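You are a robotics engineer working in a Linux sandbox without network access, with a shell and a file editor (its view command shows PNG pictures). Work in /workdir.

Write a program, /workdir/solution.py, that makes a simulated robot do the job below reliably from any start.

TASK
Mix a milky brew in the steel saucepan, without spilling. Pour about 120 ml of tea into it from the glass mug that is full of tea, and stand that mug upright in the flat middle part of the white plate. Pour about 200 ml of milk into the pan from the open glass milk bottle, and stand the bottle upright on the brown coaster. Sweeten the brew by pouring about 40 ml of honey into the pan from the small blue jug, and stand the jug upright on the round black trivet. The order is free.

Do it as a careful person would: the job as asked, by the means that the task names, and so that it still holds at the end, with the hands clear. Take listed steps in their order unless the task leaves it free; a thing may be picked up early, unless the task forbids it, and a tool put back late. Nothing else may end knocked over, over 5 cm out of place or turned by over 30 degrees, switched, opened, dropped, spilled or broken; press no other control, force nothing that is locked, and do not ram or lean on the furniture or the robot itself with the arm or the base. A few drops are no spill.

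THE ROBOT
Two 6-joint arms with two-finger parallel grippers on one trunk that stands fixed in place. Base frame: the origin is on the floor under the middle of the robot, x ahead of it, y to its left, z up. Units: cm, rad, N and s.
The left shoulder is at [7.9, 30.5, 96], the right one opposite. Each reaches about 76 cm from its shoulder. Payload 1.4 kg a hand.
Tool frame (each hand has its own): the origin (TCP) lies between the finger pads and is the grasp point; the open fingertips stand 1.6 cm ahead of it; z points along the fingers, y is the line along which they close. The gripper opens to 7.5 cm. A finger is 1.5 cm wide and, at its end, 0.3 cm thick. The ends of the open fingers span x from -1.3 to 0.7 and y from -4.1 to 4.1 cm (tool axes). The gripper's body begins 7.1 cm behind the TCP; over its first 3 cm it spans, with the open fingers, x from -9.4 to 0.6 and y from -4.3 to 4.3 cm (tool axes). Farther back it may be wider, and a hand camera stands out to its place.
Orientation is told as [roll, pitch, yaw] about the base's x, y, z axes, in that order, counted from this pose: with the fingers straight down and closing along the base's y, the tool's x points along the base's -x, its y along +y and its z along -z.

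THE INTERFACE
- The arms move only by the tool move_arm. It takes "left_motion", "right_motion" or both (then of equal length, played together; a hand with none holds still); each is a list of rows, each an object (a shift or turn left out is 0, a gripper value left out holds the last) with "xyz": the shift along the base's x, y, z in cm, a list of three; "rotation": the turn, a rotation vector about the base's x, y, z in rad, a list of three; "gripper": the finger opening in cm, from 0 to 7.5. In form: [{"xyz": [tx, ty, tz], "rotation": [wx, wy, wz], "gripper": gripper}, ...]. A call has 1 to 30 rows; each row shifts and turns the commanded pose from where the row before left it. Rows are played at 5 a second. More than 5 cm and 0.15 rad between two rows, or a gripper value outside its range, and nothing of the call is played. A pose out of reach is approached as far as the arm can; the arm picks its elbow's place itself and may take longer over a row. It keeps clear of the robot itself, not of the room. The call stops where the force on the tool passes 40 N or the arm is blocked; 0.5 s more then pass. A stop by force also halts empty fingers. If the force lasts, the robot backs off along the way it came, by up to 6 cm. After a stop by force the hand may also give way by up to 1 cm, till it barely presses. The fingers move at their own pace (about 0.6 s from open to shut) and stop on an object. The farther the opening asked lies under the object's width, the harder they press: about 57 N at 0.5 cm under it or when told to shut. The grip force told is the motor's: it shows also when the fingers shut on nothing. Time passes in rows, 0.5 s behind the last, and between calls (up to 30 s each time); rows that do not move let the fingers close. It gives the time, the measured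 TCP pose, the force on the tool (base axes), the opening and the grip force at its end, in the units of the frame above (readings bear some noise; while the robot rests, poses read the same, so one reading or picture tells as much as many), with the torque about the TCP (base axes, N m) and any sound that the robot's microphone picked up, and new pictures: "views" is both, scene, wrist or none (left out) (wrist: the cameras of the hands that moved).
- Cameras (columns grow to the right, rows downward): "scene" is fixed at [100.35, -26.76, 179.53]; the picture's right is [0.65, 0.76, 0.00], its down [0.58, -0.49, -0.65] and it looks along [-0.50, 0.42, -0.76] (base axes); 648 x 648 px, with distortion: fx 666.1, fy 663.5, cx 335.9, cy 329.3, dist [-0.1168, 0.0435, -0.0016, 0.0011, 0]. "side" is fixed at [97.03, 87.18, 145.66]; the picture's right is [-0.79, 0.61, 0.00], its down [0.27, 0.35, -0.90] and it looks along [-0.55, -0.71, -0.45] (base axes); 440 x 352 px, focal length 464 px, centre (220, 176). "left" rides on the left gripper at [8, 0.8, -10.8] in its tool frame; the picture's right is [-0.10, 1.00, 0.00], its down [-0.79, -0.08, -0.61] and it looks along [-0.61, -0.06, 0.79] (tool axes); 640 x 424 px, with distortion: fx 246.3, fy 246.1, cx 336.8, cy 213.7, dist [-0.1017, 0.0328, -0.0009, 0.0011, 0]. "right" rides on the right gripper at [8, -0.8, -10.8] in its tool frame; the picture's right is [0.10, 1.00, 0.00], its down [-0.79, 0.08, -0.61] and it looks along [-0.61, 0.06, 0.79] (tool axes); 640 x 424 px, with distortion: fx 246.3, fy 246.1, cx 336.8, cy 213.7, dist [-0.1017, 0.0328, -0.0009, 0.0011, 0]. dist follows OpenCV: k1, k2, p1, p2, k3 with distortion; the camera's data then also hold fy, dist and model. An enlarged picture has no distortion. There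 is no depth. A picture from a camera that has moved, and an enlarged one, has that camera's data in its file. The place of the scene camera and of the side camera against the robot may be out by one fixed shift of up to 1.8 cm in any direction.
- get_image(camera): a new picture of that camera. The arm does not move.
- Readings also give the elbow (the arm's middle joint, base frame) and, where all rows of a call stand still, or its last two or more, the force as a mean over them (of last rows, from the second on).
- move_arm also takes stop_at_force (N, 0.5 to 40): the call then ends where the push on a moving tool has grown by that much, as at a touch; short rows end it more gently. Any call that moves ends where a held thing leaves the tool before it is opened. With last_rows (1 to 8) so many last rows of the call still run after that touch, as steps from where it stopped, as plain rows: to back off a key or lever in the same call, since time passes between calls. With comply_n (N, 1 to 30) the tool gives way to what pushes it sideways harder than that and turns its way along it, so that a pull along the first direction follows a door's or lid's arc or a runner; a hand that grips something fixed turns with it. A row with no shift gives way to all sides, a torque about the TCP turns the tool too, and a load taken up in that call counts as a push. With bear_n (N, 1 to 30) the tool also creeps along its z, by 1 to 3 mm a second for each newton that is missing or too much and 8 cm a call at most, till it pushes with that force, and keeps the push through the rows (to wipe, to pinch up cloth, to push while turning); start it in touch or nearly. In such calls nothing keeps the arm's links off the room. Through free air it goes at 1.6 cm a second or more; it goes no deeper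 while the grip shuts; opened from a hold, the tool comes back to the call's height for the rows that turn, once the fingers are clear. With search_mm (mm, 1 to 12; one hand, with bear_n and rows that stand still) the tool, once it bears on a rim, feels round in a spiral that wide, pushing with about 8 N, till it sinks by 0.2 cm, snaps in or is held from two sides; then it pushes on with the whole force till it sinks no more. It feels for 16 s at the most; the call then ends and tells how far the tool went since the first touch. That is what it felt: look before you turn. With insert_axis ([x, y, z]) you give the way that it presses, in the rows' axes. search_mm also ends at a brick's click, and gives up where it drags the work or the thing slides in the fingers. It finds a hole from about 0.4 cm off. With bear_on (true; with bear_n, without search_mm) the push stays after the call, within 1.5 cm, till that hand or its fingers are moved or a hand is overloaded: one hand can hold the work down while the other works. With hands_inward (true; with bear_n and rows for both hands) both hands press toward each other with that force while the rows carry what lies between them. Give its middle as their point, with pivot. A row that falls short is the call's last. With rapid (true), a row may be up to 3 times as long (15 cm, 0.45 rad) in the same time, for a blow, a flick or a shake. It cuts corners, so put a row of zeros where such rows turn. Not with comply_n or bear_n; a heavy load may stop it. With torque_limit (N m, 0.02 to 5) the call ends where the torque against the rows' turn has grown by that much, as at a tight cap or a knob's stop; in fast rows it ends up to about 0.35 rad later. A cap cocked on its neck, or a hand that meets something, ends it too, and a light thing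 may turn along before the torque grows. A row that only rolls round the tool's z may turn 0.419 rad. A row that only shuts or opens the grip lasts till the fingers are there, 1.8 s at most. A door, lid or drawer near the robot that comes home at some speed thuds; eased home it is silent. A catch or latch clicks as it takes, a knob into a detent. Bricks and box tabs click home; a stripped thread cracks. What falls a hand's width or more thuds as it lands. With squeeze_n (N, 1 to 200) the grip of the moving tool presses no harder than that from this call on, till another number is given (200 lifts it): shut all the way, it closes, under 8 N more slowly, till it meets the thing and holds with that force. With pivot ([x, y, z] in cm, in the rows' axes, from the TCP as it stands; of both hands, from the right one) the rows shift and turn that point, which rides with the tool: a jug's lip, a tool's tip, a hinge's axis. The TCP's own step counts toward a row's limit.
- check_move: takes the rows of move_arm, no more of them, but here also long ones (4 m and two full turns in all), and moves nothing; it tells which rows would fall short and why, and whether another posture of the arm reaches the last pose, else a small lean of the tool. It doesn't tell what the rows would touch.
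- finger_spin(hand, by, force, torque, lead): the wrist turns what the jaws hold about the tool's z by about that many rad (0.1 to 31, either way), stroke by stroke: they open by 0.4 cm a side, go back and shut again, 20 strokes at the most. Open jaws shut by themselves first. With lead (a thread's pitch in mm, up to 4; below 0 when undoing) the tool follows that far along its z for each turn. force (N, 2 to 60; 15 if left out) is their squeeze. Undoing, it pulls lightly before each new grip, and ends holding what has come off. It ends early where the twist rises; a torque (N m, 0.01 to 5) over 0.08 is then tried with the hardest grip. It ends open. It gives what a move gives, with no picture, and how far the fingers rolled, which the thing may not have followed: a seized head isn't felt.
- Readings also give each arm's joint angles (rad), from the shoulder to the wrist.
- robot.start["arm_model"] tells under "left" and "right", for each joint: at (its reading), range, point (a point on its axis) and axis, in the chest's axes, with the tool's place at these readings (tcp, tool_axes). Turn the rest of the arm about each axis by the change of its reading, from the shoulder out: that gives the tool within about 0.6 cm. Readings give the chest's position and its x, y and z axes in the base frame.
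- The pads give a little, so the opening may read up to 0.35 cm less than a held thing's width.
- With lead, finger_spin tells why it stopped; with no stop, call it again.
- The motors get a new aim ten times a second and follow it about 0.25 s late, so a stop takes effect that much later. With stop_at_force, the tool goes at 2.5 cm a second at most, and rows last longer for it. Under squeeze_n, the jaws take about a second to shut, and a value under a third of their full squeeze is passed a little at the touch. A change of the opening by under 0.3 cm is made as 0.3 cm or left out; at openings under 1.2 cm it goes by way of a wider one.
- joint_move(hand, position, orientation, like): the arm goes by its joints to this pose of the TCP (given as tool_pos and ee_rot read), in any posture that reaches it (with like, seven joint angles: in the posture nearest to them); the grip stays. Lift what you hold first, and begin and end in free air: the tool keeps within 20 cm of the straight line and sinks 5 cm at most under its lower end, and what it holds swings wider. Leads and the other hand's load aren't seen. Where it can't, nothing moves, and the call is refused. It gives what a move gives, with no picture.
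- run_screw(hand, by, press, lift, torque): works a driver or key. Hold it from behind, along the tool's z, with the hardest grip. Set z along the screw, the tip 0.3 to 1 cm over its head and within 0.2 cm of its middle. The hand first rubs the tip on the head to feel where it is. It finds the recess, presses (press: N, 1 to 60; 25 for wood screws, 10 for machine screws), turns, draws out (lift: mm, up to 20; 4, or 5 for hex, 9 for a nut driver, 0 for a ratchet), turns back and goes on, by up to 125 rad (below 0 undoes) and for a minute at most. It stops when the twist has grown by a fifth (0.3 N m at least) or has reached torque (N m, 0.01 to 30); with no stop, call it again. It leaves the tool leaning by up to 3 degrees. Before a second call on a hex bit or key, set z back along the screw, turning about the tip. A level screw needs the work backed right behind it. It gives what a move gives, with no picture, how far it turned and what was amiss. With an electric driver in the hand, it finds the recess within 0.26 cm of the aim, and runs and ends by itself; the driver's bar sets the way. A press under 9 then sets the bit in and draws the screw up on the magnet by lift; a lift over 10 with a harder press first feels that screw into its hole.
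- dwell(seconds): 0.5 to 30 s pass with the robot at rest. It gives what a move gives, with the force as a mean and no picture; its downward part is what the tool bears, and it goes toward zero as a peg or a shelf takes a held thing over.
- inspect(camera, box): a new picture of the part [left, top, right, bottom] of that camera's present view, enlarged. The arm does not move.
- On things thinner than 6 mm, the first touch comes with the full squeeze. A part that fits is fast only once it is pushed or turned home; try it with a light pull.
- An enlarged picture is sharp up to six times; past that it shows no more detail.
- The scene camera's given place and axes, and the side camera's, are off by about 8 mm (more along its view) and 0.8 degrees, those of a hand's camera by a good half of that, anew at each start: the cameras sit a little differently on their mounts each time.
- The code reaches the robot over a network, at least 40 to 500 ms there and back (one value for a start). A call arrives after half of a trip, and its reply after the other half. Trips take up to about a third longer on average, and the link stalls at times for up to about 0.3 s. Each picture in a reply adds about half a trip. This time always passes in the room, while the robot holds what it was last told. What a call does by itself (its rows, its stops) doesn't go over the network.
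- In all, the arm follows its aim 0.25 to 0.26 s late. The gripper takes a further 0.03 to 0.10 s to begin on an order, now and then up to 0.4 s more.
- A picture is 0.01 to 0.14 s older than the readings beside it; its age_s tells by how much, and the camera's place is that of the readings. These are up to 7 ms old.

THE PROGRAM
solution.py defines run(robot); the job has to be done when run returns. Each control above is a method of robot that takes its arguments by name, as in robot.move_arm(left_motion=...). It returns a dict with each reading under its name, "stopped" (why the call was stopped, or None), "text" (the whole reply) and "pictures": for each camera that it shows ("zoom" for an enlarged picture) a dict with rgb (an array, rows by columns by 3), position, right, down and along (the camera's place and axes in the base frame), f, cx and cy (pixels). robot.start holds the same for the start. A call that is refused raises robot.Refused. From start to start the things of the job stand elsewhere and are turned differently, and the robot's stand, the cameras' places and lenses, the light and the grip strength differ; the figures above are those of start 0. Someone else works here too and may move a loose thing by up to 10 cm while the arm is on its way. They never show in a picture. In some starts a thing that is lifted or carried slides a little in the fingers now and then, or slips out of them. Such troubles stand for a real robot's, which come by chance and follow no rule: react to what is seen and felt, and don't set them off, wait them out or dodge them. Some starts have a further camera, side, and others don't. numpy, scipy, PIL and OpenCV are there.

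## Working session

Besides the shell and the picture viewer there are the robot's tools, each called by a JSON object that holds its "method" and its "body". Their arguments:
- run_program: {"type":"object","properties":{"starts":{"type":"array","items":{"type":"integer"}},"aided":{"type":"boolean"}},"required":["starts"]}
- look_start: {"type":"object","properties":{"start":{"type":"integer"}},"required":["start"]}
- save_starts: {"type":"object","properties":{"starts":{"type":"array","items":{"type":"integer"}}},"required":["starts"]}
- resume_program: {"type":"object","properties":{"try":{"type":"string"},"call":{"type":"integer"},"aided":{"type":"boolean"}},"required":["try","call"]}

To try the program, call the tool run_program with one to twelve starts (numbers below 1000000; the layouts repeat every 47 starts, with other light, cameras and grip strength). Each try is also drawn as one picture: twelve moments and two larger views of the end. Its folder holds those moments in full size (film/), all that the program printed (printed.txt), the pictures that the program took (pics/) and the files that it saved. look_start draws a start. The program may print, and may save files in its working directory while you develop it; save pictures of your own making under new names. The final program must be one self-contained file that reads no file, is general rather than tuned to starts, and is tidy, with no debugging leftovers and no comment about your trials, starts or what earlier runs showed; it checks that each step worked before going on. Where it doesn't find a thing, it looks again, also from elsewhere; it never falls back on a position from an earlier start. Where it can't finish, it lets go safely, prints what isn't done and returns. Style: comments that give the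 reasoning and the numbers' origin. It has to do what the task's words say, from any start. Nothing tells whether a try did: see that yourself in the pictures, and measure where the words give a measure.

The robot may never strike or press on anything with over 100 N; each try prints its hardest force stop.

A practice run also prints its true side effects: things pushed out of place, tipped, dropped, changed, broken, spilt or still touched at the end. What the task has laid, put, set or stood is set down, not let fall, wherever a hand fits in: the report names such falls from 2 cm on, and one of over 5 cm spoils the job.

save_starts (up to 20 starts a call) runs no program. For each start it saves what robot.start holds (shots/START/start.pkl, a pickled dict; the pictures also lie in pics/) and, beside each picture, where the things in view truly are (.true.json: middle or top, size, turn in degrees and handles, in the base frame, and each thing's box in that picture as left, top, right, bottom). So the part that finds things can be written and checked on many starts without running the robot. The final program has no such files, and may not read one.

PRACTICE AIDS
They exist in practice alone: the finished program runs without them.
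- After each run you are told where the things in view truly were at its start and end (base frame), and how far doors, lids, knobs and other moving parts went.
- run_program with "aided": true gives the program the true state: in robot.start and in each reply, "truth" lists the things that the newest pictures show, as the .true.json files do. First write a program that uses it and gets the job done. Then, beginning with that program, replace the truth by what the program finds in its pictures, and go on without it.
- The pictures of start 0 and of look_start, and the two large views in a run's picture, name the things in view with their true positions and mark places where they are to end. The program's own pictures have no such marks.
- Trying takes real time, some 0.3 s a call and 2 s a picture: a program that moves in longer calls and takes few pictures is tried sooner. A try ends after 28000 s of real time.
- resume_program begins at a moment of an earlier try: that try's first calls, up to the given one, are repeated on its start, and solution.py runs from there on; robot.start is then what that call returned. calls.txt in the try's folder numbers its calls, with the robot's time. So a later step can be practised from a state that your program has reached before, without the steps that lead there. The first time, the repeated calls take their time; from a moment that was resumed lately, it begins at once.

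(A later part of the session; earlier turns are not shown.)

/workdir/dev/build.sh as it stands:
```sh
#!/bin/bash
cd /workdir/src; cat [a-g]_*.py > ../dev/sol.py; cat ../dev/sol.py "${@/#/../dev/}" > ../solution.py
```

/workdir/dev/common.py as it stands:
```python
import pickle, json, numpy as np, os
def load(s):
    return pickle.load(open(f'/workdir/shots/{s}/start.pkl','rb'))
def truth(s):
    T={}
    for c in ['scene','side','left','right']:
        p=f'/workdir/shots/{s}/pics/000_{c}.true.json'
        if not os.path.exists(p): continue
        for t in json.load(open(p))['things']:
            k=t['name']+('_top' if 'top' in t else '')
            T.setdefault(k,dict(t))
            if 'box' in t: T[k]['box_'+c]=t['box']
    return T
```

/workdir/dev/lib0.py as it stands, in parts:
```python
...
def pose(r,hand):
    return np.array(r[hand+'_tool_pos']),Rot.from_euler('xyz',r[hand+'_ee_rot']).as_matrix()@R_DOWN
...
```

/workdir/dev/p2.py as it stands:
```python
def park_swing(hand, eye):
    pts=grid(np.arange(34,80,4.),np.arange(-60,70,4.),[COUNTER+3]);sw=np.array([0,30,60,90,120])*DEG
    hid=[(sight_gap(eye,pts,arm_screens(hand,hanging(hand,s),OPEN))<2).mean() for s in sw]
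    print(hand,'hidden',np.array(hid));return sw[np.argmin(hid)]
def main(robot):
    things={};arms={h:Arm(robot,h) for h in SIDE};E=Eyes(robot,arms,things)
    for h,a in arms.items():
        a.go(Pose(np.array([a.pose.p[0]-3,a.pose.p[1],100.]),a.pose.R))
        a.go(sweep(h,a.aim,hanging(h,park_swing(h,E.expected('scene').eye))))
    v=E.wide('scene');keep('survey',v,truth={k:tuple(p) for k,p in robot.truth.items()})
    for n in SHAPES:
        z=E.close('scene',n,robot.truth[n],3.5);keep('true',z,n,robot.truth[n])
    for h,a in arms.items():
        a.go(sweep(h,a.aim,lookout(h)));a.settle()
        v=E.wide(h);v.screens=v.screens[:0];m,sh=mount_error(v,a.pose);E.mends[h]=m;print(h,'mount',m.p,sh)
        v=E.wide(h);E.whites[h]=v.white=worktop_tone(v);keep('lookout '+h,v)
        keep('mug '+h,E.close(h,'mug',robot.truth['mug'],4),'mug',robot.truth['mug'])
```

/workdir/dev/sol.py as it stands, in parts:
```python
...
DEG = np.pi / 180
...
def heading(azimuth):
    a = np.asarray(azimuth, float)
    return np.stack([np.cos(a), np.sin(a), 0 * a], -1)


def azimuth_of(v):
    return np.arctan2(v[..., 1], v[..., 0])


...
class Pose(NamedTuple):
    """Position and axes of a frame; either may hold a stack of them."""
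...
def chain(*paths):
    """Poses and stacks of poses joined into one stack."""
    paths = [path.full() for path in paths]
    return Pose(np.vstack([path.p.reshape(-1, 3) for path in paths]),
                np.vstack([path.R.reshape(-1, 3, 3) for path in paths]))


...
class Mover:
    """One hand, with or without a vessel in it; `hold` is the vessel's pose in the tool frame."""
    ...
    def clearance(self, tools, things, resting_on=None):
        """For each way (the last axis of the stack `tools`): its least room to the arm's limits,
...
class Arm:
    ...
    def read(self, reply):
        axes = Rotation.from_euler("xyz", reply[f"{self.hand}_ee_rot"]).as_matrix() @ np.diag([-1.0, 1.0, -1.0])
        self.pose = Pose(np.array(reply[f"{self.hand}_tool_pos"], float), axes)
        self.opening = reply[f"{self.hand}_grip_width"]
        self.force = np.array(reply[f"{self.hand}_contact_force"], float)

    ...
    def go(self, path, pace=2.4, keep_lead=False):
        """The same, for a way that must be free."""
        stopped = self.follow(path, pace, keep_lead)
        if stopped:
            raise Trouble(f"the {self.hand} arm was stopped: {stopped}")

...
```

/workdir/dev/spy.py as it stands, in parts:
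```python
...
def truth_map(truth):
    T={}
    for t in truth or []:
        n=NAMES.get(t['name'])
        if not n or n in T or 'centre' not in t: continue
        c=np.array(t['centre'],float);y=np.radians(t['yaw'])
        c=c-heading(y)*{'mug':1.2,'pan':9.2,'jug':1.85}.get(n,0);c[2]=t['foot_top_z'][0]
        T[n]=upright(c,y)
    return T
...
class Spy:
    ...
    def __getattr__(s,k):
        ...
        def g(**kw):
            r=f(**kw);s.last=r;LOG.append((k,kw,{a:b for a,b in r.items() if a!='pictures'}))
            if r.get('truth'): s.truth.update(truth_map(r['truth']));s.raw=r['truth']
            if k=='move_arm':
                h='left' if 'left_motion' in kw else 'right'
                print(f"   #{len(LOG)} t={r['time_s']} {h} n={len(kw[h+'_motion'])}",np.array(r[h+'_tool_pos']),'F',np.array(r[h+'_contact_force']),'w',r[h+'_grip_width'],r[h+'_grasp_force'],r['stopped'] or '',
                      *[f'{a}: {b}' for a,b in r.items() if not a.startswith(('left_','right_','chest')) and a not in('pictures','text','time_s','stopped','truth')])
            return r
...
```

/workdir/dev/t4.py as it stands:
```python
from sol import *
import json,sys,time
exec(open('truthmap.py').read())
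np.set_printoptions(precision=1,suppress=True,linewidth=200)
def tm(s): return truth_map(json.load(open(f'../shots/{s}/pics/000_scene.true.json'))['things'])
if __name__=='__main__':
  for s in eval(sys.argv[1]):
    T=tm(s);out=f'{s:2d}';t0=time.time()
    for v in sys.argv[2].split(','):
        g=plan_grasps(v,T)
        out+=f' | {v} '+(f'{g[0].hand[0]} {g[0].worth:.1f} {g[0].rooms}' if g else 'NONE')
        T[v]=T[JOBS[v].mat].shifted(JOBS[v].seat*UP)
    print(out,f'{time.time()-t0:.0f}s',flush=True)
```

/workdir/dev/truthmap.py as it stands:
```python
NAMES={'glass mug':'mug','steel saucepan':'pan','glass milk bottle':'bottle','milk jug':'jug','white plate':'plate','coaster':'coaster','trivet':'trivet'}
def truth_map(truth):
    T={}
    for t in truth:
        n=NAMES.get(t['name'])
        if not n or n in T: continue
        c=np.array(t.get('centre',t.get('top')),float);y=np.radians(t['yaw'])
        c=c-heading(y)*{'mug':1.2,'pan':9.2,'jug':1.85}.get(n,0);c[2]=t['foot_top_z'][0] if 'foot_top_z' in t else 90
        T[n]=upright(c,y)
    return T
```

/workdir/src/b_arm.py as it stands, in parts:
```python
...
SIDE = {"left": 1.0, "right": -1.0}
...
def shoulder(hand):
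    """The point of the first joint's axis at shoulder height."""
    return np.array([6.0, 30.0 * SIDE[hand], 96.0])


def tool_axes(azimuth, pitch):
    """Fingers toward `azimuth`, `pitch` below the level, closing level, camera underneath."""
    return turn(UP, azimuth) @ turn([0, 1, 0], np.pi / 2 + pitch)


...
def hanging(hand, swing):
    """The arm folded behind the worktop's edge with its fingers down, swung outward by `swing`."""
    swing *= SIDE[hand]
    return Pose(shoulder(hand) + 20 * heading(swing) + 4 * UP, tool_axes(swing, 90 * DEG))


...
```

```bash
cd /workdir; head -12 runs/009_start29/out.txt; cd dev; python3 -c "
from common import *
from t4 import *
for s in range(47):
    d=load(s);T=tm(s);o=[]
    for h in SIDE:
        p=np.array(d[h+'_tool_pos']);P=Pose(p,tool_axes(0,90*DEG));o+=[p,round(float(Mover(h).clearance(chain(P),T)),1)]
    if min(o[1],o[3])<2.9 or o[0][2]>95 or o[2][2]>95: print(s,*o,T['bottle'].p)
"
```

```text
   #1 t=1.6 left n=5 [ 30.13  29.66 101.29] F [ 3.1  0.2 10.7] w 7.5 0.1  left joints allow a turn about the tool's z of: [2.094, -2.094]
left hidden [0. 0. 0. 0. 0.]
   #2 t=3.1 left n=4 [ 28.48  29.72 101.24] F [ 3.  -1.2 10.5] w 7.5 0.1  left joints allow a turn about the tool's z of: [2.094, -2.094]
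   #3 t=4.7 right n=5 [ 20.62 -45.94 100.  ] F [ 3.9 -0.3  2.3] w 7.5 0.1  right joints allow a turn about the tool's z of: [2.967, -1.396]
right hidden [0. 0. 0. 0. 0.]
   #4 t=7.6 right n=11 [ 26.15 -30.01  99.89] F [ 2.9 -1.5  0.4] w 7.5 0.0  right joints allow a turn about the tool's z of: [2.094, -2.094]
Traceback (most recent call last):
  File "solution.py", line 1069, in run
    try: (globals().get('main') or _run)(Spy(robot))
         ~~~~~~~~~~~~~~~~~~~~~~~~~~~~~~~^^^^^^^^^^^^
  File "solution.py", line 1083, in main
    z=E.close('scene',n,robot.truth[n],3.5);keep('true',z,n,robot.truth[n])
0 [29.2 37.7 88.5] -4.4 [ 30.6 -30.   88.4] -4.5 [61.6 47.4 90. ]
1 [30.6 29.8 88.5] -4.3 [ 30.7 -30.2  88.4] -4.5 [51.9 38.1 90. ]
2 [30.6 30.3 88.4] -4.5 [ 30.8 -29.9  88.4] -4.5 [65.6 30.7 90. ]
3 [ 30.7  30.1 103.3] 0.1 [ 23.6 -46.3 103.5] 0.0 [62.6 45.  90. ]
4 [30.6 30.  88.5] -4.3 [ 30.7 -29.9  88.4] -4.4 [60.  58.2 90. ]
5 [30.8 30.2 88.5] -4.4 [ 29.4 -37.6  88.5] -4.4 [47.3 45.2 90. ]
6 [29.3 37.9 88.5] -4.3 [ 30.4 -30.   88.4] -4.5 [56.1 52.9 90. ]
7 [30.6 30.1 88.4] -4.5 [ 30.6 -30.   88.4] -4.5 [50.8 46.6 90. ]
8 [30.7 29.9 88.5] -4.3 [ 30.6 -30.2  88.5] -4.4 [40.3 14.3 90. ]
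9 [29.1 37.7 88.4] -4.5 [ 30.6 -30.   88.4] -4.5 [56.1 61.7 90. ]
10 [30.6 30.  88.5] -4.3 [ 30.7 -30.2  88.5] -4.4 [48.4 45.2 90. ]
11 [30.  24.4 88.5] -4.3 [ 30.7 -29.8  88.5] -4.4 [59. 49. 90.]
12 [30.6 30.  88.5] -4.3 [ 30.7 -29.9  88.5] -4.4 [63.  46.7 90. ]
13 [29.1 37.7 88.4] -4.5 [ 30.6 -30.   88.4] -4.5 [63.2 46.2 90. ]
14 [30.6 30.2 88.5] -4.4 [ 30.6 -30.2  88.4] -4.5 [59.8 48.2 90. ]
15 [30.6 30.1 88.5] -4.4 [ 30.7 -30.   88.4] -4.5 [55.4 48.2 90. ]
16 [30.6 30.  88.5] -4.3 [ 30.  -24.6  88.4] -4.5 [57.  41.5 90. ]
17 [30.7 30.2 88.5] -4.4 [ 30.3 -30.2  88.4] -4.5 [65.7 10.3 90. ]
18 [30.8 30.2 88.6] -4.2 [ 30.8 -30.   88.5] -4.4 [59.9 39.3 90. ]
19 [30.5 29.8 88.4] -4.5 [ 29.1 -37.7  88.4] -4.5 [55.8 42.4 90. ]
20 [30.6 29.8 88.5] -4.4 [ 29.  -37.5  88.4] -4.5 [46.5 47.1 90. ]
21 [29.3 37.7 88.5] -4.4 [ 30.6 -30.   88.4] -4.5 [67.5 42.3 90. ]
22 [30.2 30.2 88.8] -3.9 [ 30.3 -30.1  88.4] -4.5 [53.1 55.1 90. ]
23 [29.9 24.4 88.5] -4.4 [ 30.6 -29.8  88.5] -4.4 [54.2 26.9 90. ]
24 [29.2 37.7 88.5] -4.3 [ 29.9 -24.6  88.4] -4.5 [55.7 38.5 90. ]
25 [30.7 30.1 88.5] -4.3 [ 30.6 -30.2  88.5] -4.4 [65.1 12.2 90. ]
26 [29.3 37.8 88.5] -4.4 [ 30.6 -30.   88.4] -4.5 [51.3 52.6 90. ]
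27 [ 23.6  46.2 103.4] 0.0 [ 30.5 -30.   88.4] -4.5 [56.6 57.9 90. ]
28 [ 30.   24.6 103.3] 0.0 [ 23.7 -46.2 103.4] 0.0 [41.  22.5 90. ]
29 [ 30.6  29.8 103.3] 0.0 [ 23.5 -46.  103.4] 0.1 [40.7 30.7 90. ]
30 [29.5 37.6 88.5] -4.4 [ 30.7 -30.   88.4] -4.5 [55.8 55.3 90. ]
31 [29.2 37.8 88.5] -4.4 [ 30.7 -30.   88.4] -4.4 [53.  52.3 90. ]
32 [30.6 30.  88.6] -4.2 [ 30.7 -29.8  88.4] -4.4 [53.4 39.3 90. ]
33 [ 23.6  46.3 103.4] 0.0 [ 30.7 -30.   88.4] -4.4 [56.7 56.5 90. ]
34 [ 23.6  46.3 103.5] 0.0 [ 29.4 -37.6  88.5] -4.4 [63.5 43.4 90. ]
35 [30.6 30.  88.4] -4.5 [ 30.6 -30.2  88.4] -4.5 [67.1 47.7 90. ]
36 [30.6 30.  88.5] -4.4 [ 30.7 -29.9  88.4] -4.4 [57.6 36.7 90. ]
37 [ 30.6  30.  103.3] 0.1 [ 23.8 -46.2 103.5] 0.0 [53.8 44.2 90. ]
38 [29.2 37.9 88.5] -4.3 [ 30.6 -30.   88.4] -4.5 [55.  43.7 90. ]
39 [ 30.6  30.1 103.2] 0.1 [ 23.7 -46.3 103.4] 0.0 [52.5  9.3 90. ]
40 [30.7 30.  88.5] -4.3 [ 30.6 -30.   88.5] -4.4 [53.8 57.  90. ]
41 [30.6 29.9 88.5] -4.3 [ 30.6 -30.   88.5] -4.4 [46.6 40.5 90. ]
42 [30.6 30.  88.5] -4.3 [ 30.6 -29.8  88.5] -4.4 [55.4 37.4 90. ]
43 [29.1 37.8 88.5] -4.4 [ 30.7 -29.9  88.4] -4.5 [54.4 50.2 90. ]
44 [30.  24.6 88.5] -4.4 [ 30.8 -29.9  88.5] -4.3 [59.5 49.5 90. ]
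45 [28.9 37.5 88.9] -3.7 [ 30.8 -30.   88.5] -4.4 [58.2 42.7 90. ]
46 [30.6 30.1 88.5] -4.3 [ 30.6 -29.9  88.4] -4.5 [48.3 25.  90. ]
```

View /workdir/runs/009_start29/film.png

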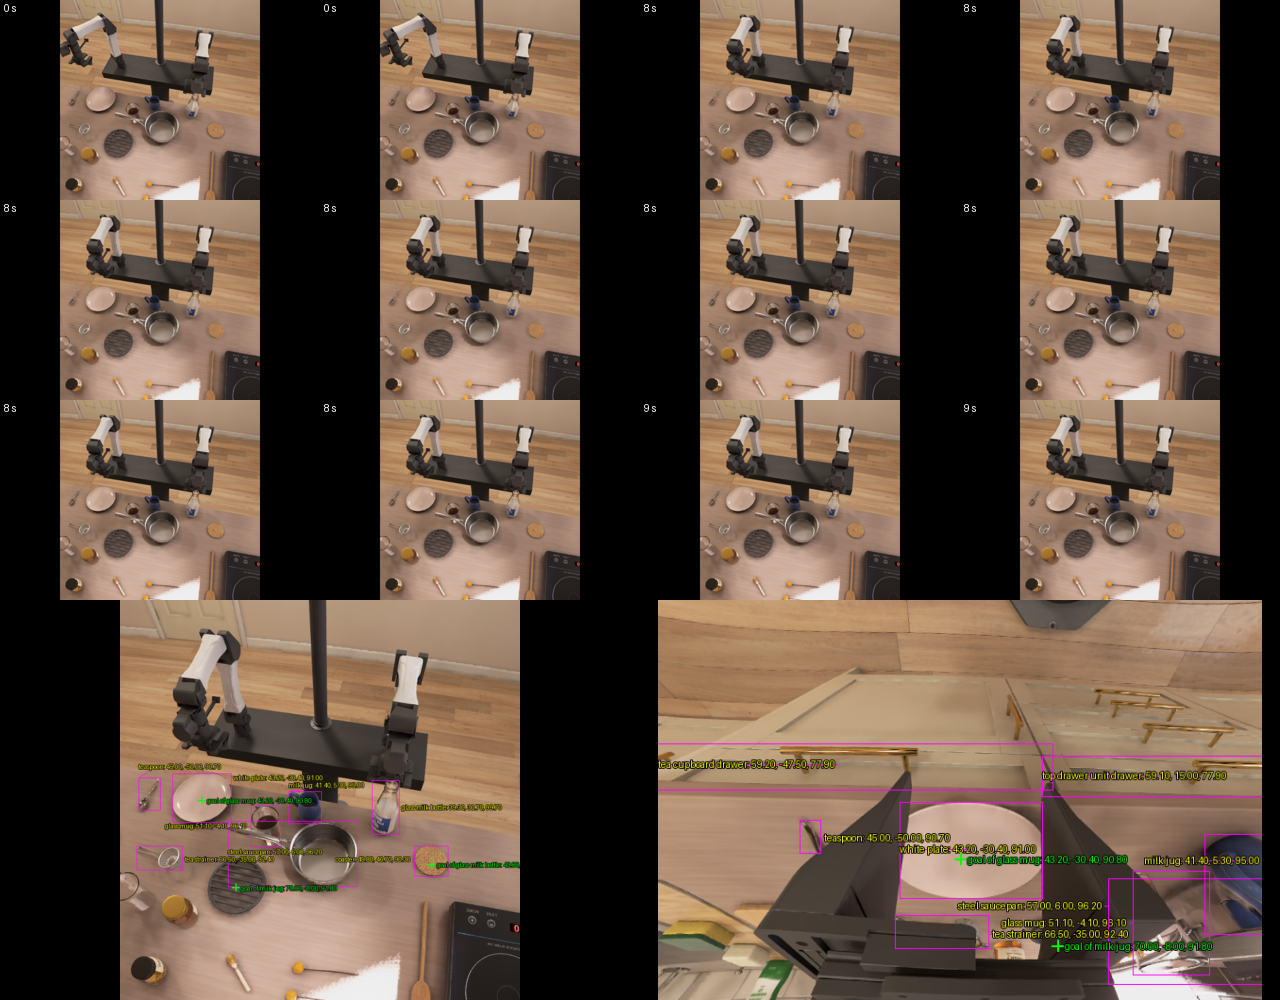

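```bash
cd /workdir; python3 - <<'E'
s=open('dev/spy.py').read()
s=s.replace("""        if not n or n in T or 'centre' not in t: continue
        c=np.array(t['centre'],float);y=np.radians(t['yaw'])
        c=c-heading(y)*{'mug':1.2,'pan':9.2,'jug':1.85}.get(n,0);c[2]=t['foot_top_z'][0]
""","""        if not n or n in T: continue
        c=np.array(t.get('centre',t.get('top')),float);y=np.radians(t['yaw'])
        c=c-heading(y)*{'mug':1.2,'pan':9.2,'jug':1.85}.get(n,0);c[2]=t['foot_top_z'][0] if 'foot_top_z' in t else 90
""").replace("'stopped','truth')])","'stopped','truth') and 'allow a turn' not in a])")
open('dev/spy.py','w').write(s)
s=open('dev/p2.py').read()
s=s.replace("""        a.go(Pose(np.array([a.pose.p[0]-3,a.pose.p[1],100.]),a.pose.R))
""","""        out=hanging(h,SIDE[h]*azimuth_of(a.pose.p-shoulder(h))).p
        a.go(chain(Pose(np.r_[out[:2],a.pose.p[2]],a.pose.R),Pose(out,a.pose.R)))
""")
open('dev/p2.py','w').write(s)
E
dev/build.sh spy.py p2.py
```

```text
(no output)
```

{"method": "run_program", "body": {"starts": [0,5,19,29,4], "aided": true}}

```text
start 0: the program ran to its end; ended at 27 s after 23 calls; force stops 0; side effects: none; picture: runs/010_start0/film.png
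truly, at the start (base frame, cm): glass mug middle [51.1, 5.9, 96.1], turned -135.0 degrees; steel saucepan middle [57.0, 16.0, 96.2], turned -90.0 degrees; white plate top [44.9, -16.2, 90.8], turned -97.0 degrees; glass milk bottle middle [61.6, 47.4, 99.4], turned 92.0 degrees; coaster top [46.0, 52.7, 90.6], turned -179.0 degrees; milk jug middle [40.3, 22.8, 95.0], turned 63.0 degrees; trivet top [70.0, 2.0, 91.8], turned -90.0 degrees; teaspoon middle [45.0, -40.0, 90.7], turned 0.0 degrees; white plate middle [44.9, -16.2, 91.0], turned -97.0 degrees; coaster middle [46.0, 52.7, 90.3], turned -179.0 degrees; tea cupboard drawer middle [59.2, -37.5, 77.9], slid to 0.0 (shut 0.0, open 47.5); top drawer unit drawer middle [59.1, 25.0, 77.9], slid to 0.0 (shut 0.0, open 47.5); tea strainer middle [66.5, -25.0, 92.4], turned 82.0 degrees; second drawer unit drawer middle [59.1, 25.0, 63.5], slid to 0.0 (shut 0.0, open 47.5); ginger slice middle [69.8, -49.2, 91.7], turned -90.0 degrees; ginger slice middle [68.2, -53.7, 91.7], turned -43.0 degrees
truly, at the end (base frame, cm): glass mug middle [51.1, 5.9, 96.1], turned -135.0 degrees; steel saucepan middle [57.0, 16.0, 96.2], turned -90.0 degrees; white plate top [44.9, -16.2, 90.8], turned -97.0 degrees; glass milk bottle middle [61.6, 47.4, 99.4], turned 92.0 degrees; coaster top [46.0, 52.7, 90.6], turned -179.0 degrees; milk jug middle [40.3, 22.8, 95.0], turned 63.0 degrees; trivet top [70.0, 2.0, 91.8], turned -90.0 degrees; white plate middle [44.9, -16.2, 91.0], turned -97.0 degrees; teaspoon middle [45.0, -40.0, 90.7], turned 0.0 degrees; coaster middle [46.0, 52.7, 90.3], turned -179.0 degrees; tea strainer middle [66.5, -25.0, 92.4], turned 82.0 degrees
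truly, parts that move: tea cupboard drawer slides from 0 (shut) to 475 (open) mm: 0 at the start, 0 to 0 on the way, 0 at the end; top drawer unit drawer slides from 0 (shut) to 475 (open) mm: 0 at the start, 0 to 0 on the way, 0 at the end; second drawer unit drawer slides from 0 (shut) to 475 (open) mm: 0 at the start, 0 to 0 on the way, 0 at the end

start 5: the program ran to its end; ended at 31 s after 24 calls; force stops 0; side effects: none; picture: runs/010_start5/film.png
truly, at the start (base frame, cm): glass mug middle [51.1, -4.1, 96.1], turned -135.0 degrees; steel saucepan middle [57.0, 6.0, 96.2], turned -90.0 degrees; white plate top [45.4, -28.2, 90.8], turned -142.0 degrees; glass milk bottle middle [47.3, 45.2, 99.4], turned -62.0 degrees; coaster top [40.3, 23.1, 90.6], turned -100.0 degrees; milk jug middle [41.4, 5.3, 95.0], turned -110.0 degrees; trivet top [70.0, -8.0, 91.8], turned -90.0 degrees; coaster middle [40.3, 23.1, 90.3], turned -100.0 degrees; white plate middle [45.4, -28.2, 91.0], turned -142.0 degrees; teaspoon middle [45.0, -50.0, 90.7], turned 0.0 degrees; tea cupboard drawer middle [59.2, -47.5, 77.9], slid to 0.0 (shut 0.0, open 47.5); top drawer unit drawer middle [59.1, 15.0, 77.9], slid to 0.0 (shut 0.0, open 47.5); tea strainer middle [66.5, -35.0, 92.4], turned 82.0 degrees; second drawer unit drawer middle [59.1, 15.0, 63.5], slid to 0.0 (shut 0.0, open 47.5)
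truly, at the end (base frame, cm): glass mug middle [51.1, -4.1, 96.1], turned -135.0 degrees; steel saucepan middle [57.0, 6.0, 96.2], turned -90.0 degrees; white plate top [45.4, -28.2, 90.8], turned -142.0 degrees; glass milk bottle middle [47.3, 45.2, 99.4], turned -62.0 degrees; coaster top [40.3, 23.1, 90.6], turned -100.0 degrees; milk jug middle [41.4, 5.3, 95.0], turned -110.0 degrees; trivet top [70.0, -8.0, 91.8], turned -90.0 degrees; coaster middle [40.3, 23.1, 90.3], turned -100.0 degrees; white plate middle [45.4, -28.2, 91.0], turned -142.0 degrees; teaspoon middle [45.0, -50.0, 90.7], turned 0.0 degrees; tea strainer middle [66.5, -35.0, 92.4], turned 82.0 degrees
truly, parts that move: tea cupboard drawer slides from 0 (shut) to 475 (open) mm: 0 at the start, 0 to 0 on the way, 0 at the end; top drawer unit drawer slides from 0 (shut) to 475 (open) mm: 0 at the start, 0 to 0 on the way, 0 at the end; second drawer unit drawer slides from 0 (shut) to 475 (open) mm: 0 at the start, 0 to 0 on the way, 0 at the end

start 19: the program ran to its end; ended at 22 s after 22 calls; force stops 0; side effects: none; picture: runs/010_start19/film.png
truly, at the start (base frame, cm): glass mug middle [51.1, 5.9, 96.1], turned -135.0 degrees; steel saucepan middle [57.0, 16.0, 96.2], turned -90.0 degrees; white plate top [43.4, -18.6, 90.8], turned -79.0 degrees; glass milk bottle middle [55.8, 42.4, 99.4], turned -108.0 degrees; coaster top [40.8, 47.9, 90.6], turned 93.0 degrees; milk jug middle [40.6, 21.3, 95.0], turned 69.0 degrees; trivet top [70.0, 2.0, 91.8], turned -90.0 degrees; teaspoon middle [45.0, -40.0, 90.7], turned 0.0 degrees; coaster middle [40.8, 47.9, 90.3], turned 93.0 degrees; white plate middle [43.4, -18.6, 91.0], turned -79.0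 degrees; top drawer unit drawer middle [59.1, 25.0, 77.9], slid to 0.0 (shut 0.0, open 47.5); tea cupboard drawer middle [59.2, -37.5, 77.9], slid to 0.0 (shut 0.0, open 47.5); second drawer unit drawer middle [59.1, 25.0, 63.5], slid to 0.0 (shut 0.0, open 47.5); tea strainer middle [66.5, -25.0, 92.4], turned 82.0 degrees; ginger slice middle [68.2, -53.7, 91.7], turned -43.0 degrees
truly, at the end (base frame, cm): glass mug middle [51.1, 5.9, 96.1], turned -135.0 degrees; steel saucepan middle [57.0, 16.0, 96.2], turned -90.0 degrees; white plate top [43.4, -18.6, 90.8], turned -79.0 degrees; glass milk bottle middle [55.8, 42.4, 99.4], turned -108.0 degrees; coaster top [40.8, 47.9, 90.6], turned 93.0 degrees; milk jug middle [40.6, 21.3, 95.0], turned 69.0 degrees; trivet top [70.0, 2.0, 91.8], turned -90.0 degrees; white plate middle [43.4, -18.6, 91.0], turned -79.0 degrees; teaspoon middle [45.0, -40.0, 90.7], turned 0.0 degrees; coaster middle [40.8, 47.9, 90.3], turned 93.0 degrees; tea strainer middle [66.5, -25.0, 92.4], turned 82.0 degrees
truly, parts that move: top drawer unit drawer slides from 0 (shut) to 475 (open) mm: 0 at the start, 0 to 0 on the way, 0 at the end; tea cupboard drawer slides from 0 (shut) to 475 (open) mm: 0 at the start, 0 to 0 on the way, 0 at the end; second drawer unit drawer slides from 0 (shut) to 475 (open) mm: 0 at the start, 0 to 0 on the way, 0 at the end

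start 29: the program ran to its end; ended at 18 s after 21 calls; force stops 0; side effects: none; picture: runs/010_start29/film.png
truly, at the start (base frame, cm): glass mug middle [51.1, -4.1, 96.1], turned -135.0 degrees; steel saucepan middle [57.0, 6.0, 96.2], turned -90.0 degrees; white plate top [43.2, -30.4, 90.8], turned -10.0 degrees; glass milk bottle middle [40.7, 30.7, 99.4], turned 42.0 degrees; coaster top [49.8, 46.7, 90.6], turned -179.0 degrees; milk jug middle [41.4, 5.3, 95.0], turned -110.0 degrees; trivet top [70.0, -8.0, 91.8], turned -90.0 degrees; teaspoon middle [45.0, -50.0, 90.7], turned 0.0 degrees; white plate middle [43.2, -30.4, 91.0], turned -10.0 degrees; coaster middle [49.8, 46.7, 90.3], turned -179.0 degrees; top drawer unit drawer middle [59.1, 15.0, 77.9], slid to 0.0 (shut 0.0, open 47.5); tea cupboard drawer middle [59.2, -47.5, 77.9], slid to 0.0 (shut 0.0, open 47.5)
truly, at the end (base frame, cm): glass mug middle [51.1, -4.1, 96.1], turned -135.0 degrees; steel saucepan middle [57.0, 6.0, 96.2], turned -90.0 degrees; white plate top [43.2, -30.4, 90.8], turned -10.0 degrees; glass milk bottle middle [40.7, 30.7, 99.4], turned 42.0 degrees; coaster top [49.8, 46.7, 90.6], turned -179.0 degrees; milk jug middle [41.4, 5.3, 95.0], turned -110.0 degrees; trivet top [70.0, -8.0, 91.8], turned -90.0 degrees; white plate middle [43.2, -30.4, 91.0], turned -10.0 degrees; coaster middle [49.8, 46.7, 90.3], turned -179.0 degrees; teaspoon middle [45.0, -50.0, 90.7], turned 0.0 degrees
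truly, parts that move: top drawer unit drawer slides from 0 (shut) to 475 (open) mm: 0 at the start, 0 to 0 on the way, 0 at the end; tea cupboard drawer slides from 0 (shut) to 475 (open) mm: 0 at the start, 0 to 0 on the way, 0 at the end

start 4: the program ran to its end; ended at 22 s after 22 calls; force stops 0; side effects: none; picture: runs/010_start4/film.png
truly, at the start (base frame, cm): glass mug middle [56.1, 10.9, 96.1], turned -135.0 degrees; steel saucepan middle [62.0, 21.0, 96.2], turned -90.0 degrees; white plate top [54.0, -12.3, 90.8], turned -3.0 degrees; glass milk bottle middle [60.0, 58.2, 99.4], turned 71.0 degrees; coaster top [45.4, 49.4, 90.6], turned -102.0 degrees; milk jug middle [44.3, 31.1, 95.0], turned 115.0 degrees; trivet top [75.0, 7.0, 91.8], turned -90.0 degrees; teaspoon middle [50.0, -35.0, 90.7], turned 0.0 degrees; coaster middle [45.4, 49.4, 90.3], turned -102.0 degrees; white plate middle [54.0, -12.3, 91.0], turned -3.0 degrees; top drawer unit drawer middle [64.1, 30.0, 77.9], slid to 0.0 (shut 0.0, open 47.5); tea cupboard drawer middle [64.2, -32.5, 77.9], slid to 0.0 (shut 0.0, open 47.5); second drawer unit drawer middle [64.1, 30.0, 63.5], slid to 0.0 (shut 0.0, open 47.5); tea strainer middle [71.5, -20.0, 92.4], turned 82.0 degrees
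truly, at the end (base frame, cm): glass mug middle [56.1, 10.9, 96.1], turned -135.0 degrees; steel saucepan middle [62.0, 21.0, 96.2], turned -90.0 degrees; white plate top [54.0, -12.3, 90.8], turned -3.0 degrees; glass milk bottle middle [60.0, 58.2, 99.4], turned 71.0 degrees; coaster top [45.4, 49.4, 90.6], turned -102.0 degrees; milk jug middle [44.3, 31.1, 95.0], turned 115.0 degrees; trivet top [75.0, 7.0, 91.8], turned -90.0 degrees; teaspoon middle [50.0, -35.0, 90.7], turned 0.0 degrees; white plate middle [54.0, -12.3, 91.0], turned -3.0 degrees; coaster middle [45.4, 49.4, 90.3], turned -102.0 degrees
truly, parts that move: top drawer unit drawer slides from 0 (shut) to 475 (open) mm: 0 at the start, 0 to 0 on the way, 0 at the end; tea cupboard drawer slides from 0 (shut) to 475 (open) mm: 0 at the start, 0 to 0 on the way, 0 at the end; second drawer unit drawer slides from 0 (shut) to 475 (open) mm: 0 at the start, 0 to 0 on the way, 0 at the end
```

```bash
cd /workdir/dev; cat ../runs/010_start5/out.txt | cut -c1-150; python3 show.py 0,5,19,29 "survey|lookout|mug" 6 330 x
```

```text
   #1 t=2.6 left n=10 [26.13 30.23 99.63] F [-0.3  0.2 -2.2] w 7.49 0.0  head pan, tilt: [0.143, 0.819]
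left hidden [0.25 0.07 0.   0.   0.  ]
   #2 t=6.5 left n=16 [ 6.09 50.21 99.93] F [1.9 1.3 0.9] w 7.49 0.0  head pan, tilt: [0.143, 0.819]
   #3 t=9.2 right n=10 [ 24.96 -36.13  99.65] F [-0.6  0.5 -1.6] w 7.49 0.0  head pan, tilt: [0.143, 0.819]
right hidden [0.18 0.04 0.   0.   0.  ]
   #4 t=12.1 right n=11 [ 16.06 -47.51 100.06] F [ 1.5 -1.7  2. ] w 7.49 0.2  head pan, tilt: [0.143, 0.819]
   #13 t=18.9 left n=20 [ 29.74  26.82 113.55] F [ 0.7  0.9 -0.1] w 7.49 0.2  head pan, tilt: [0.143, 0.819]
   #14 t=20.4 left n=4 [ 29.77  26.58 113.92] F [-0.2  2.5 -5. ] w 7.49 0.0  head pan, tilt: [0.143, 0.819]
left mount [-0.38  0.01  0.28] 0.8672859468985484
   #18 t=25.3 right n=16 [ 29.62 -26.69 113.44] F [-1.5  0.4 -4.2] w 7.49 0.2  head pan, tilt: [0.143, 0.819]
   #19 t=26.8 right n=4 [ 29.88 -26.69 114.25] F [-2.1  1.5 -4.7] w 7.49 0.1  head pan, tilt: [0.143, 0.819]
   #20 t=28.2 right n=4 [ 29.89 -26.64 114.24] F [ 1.8 -0.1  3. ] w 7.49 0.0  head pan, tilt: [0.143, 0.819]
   #21 t=29.7 right n=4 [ 29.74 -26.7  114.05] F [0.5 1.6 4.9] w 7.49 0.0  head pan, tilt: [0.143, 0.819]
right mount [-0.02 -0.09 -0.26] 0.8572409874121111
```

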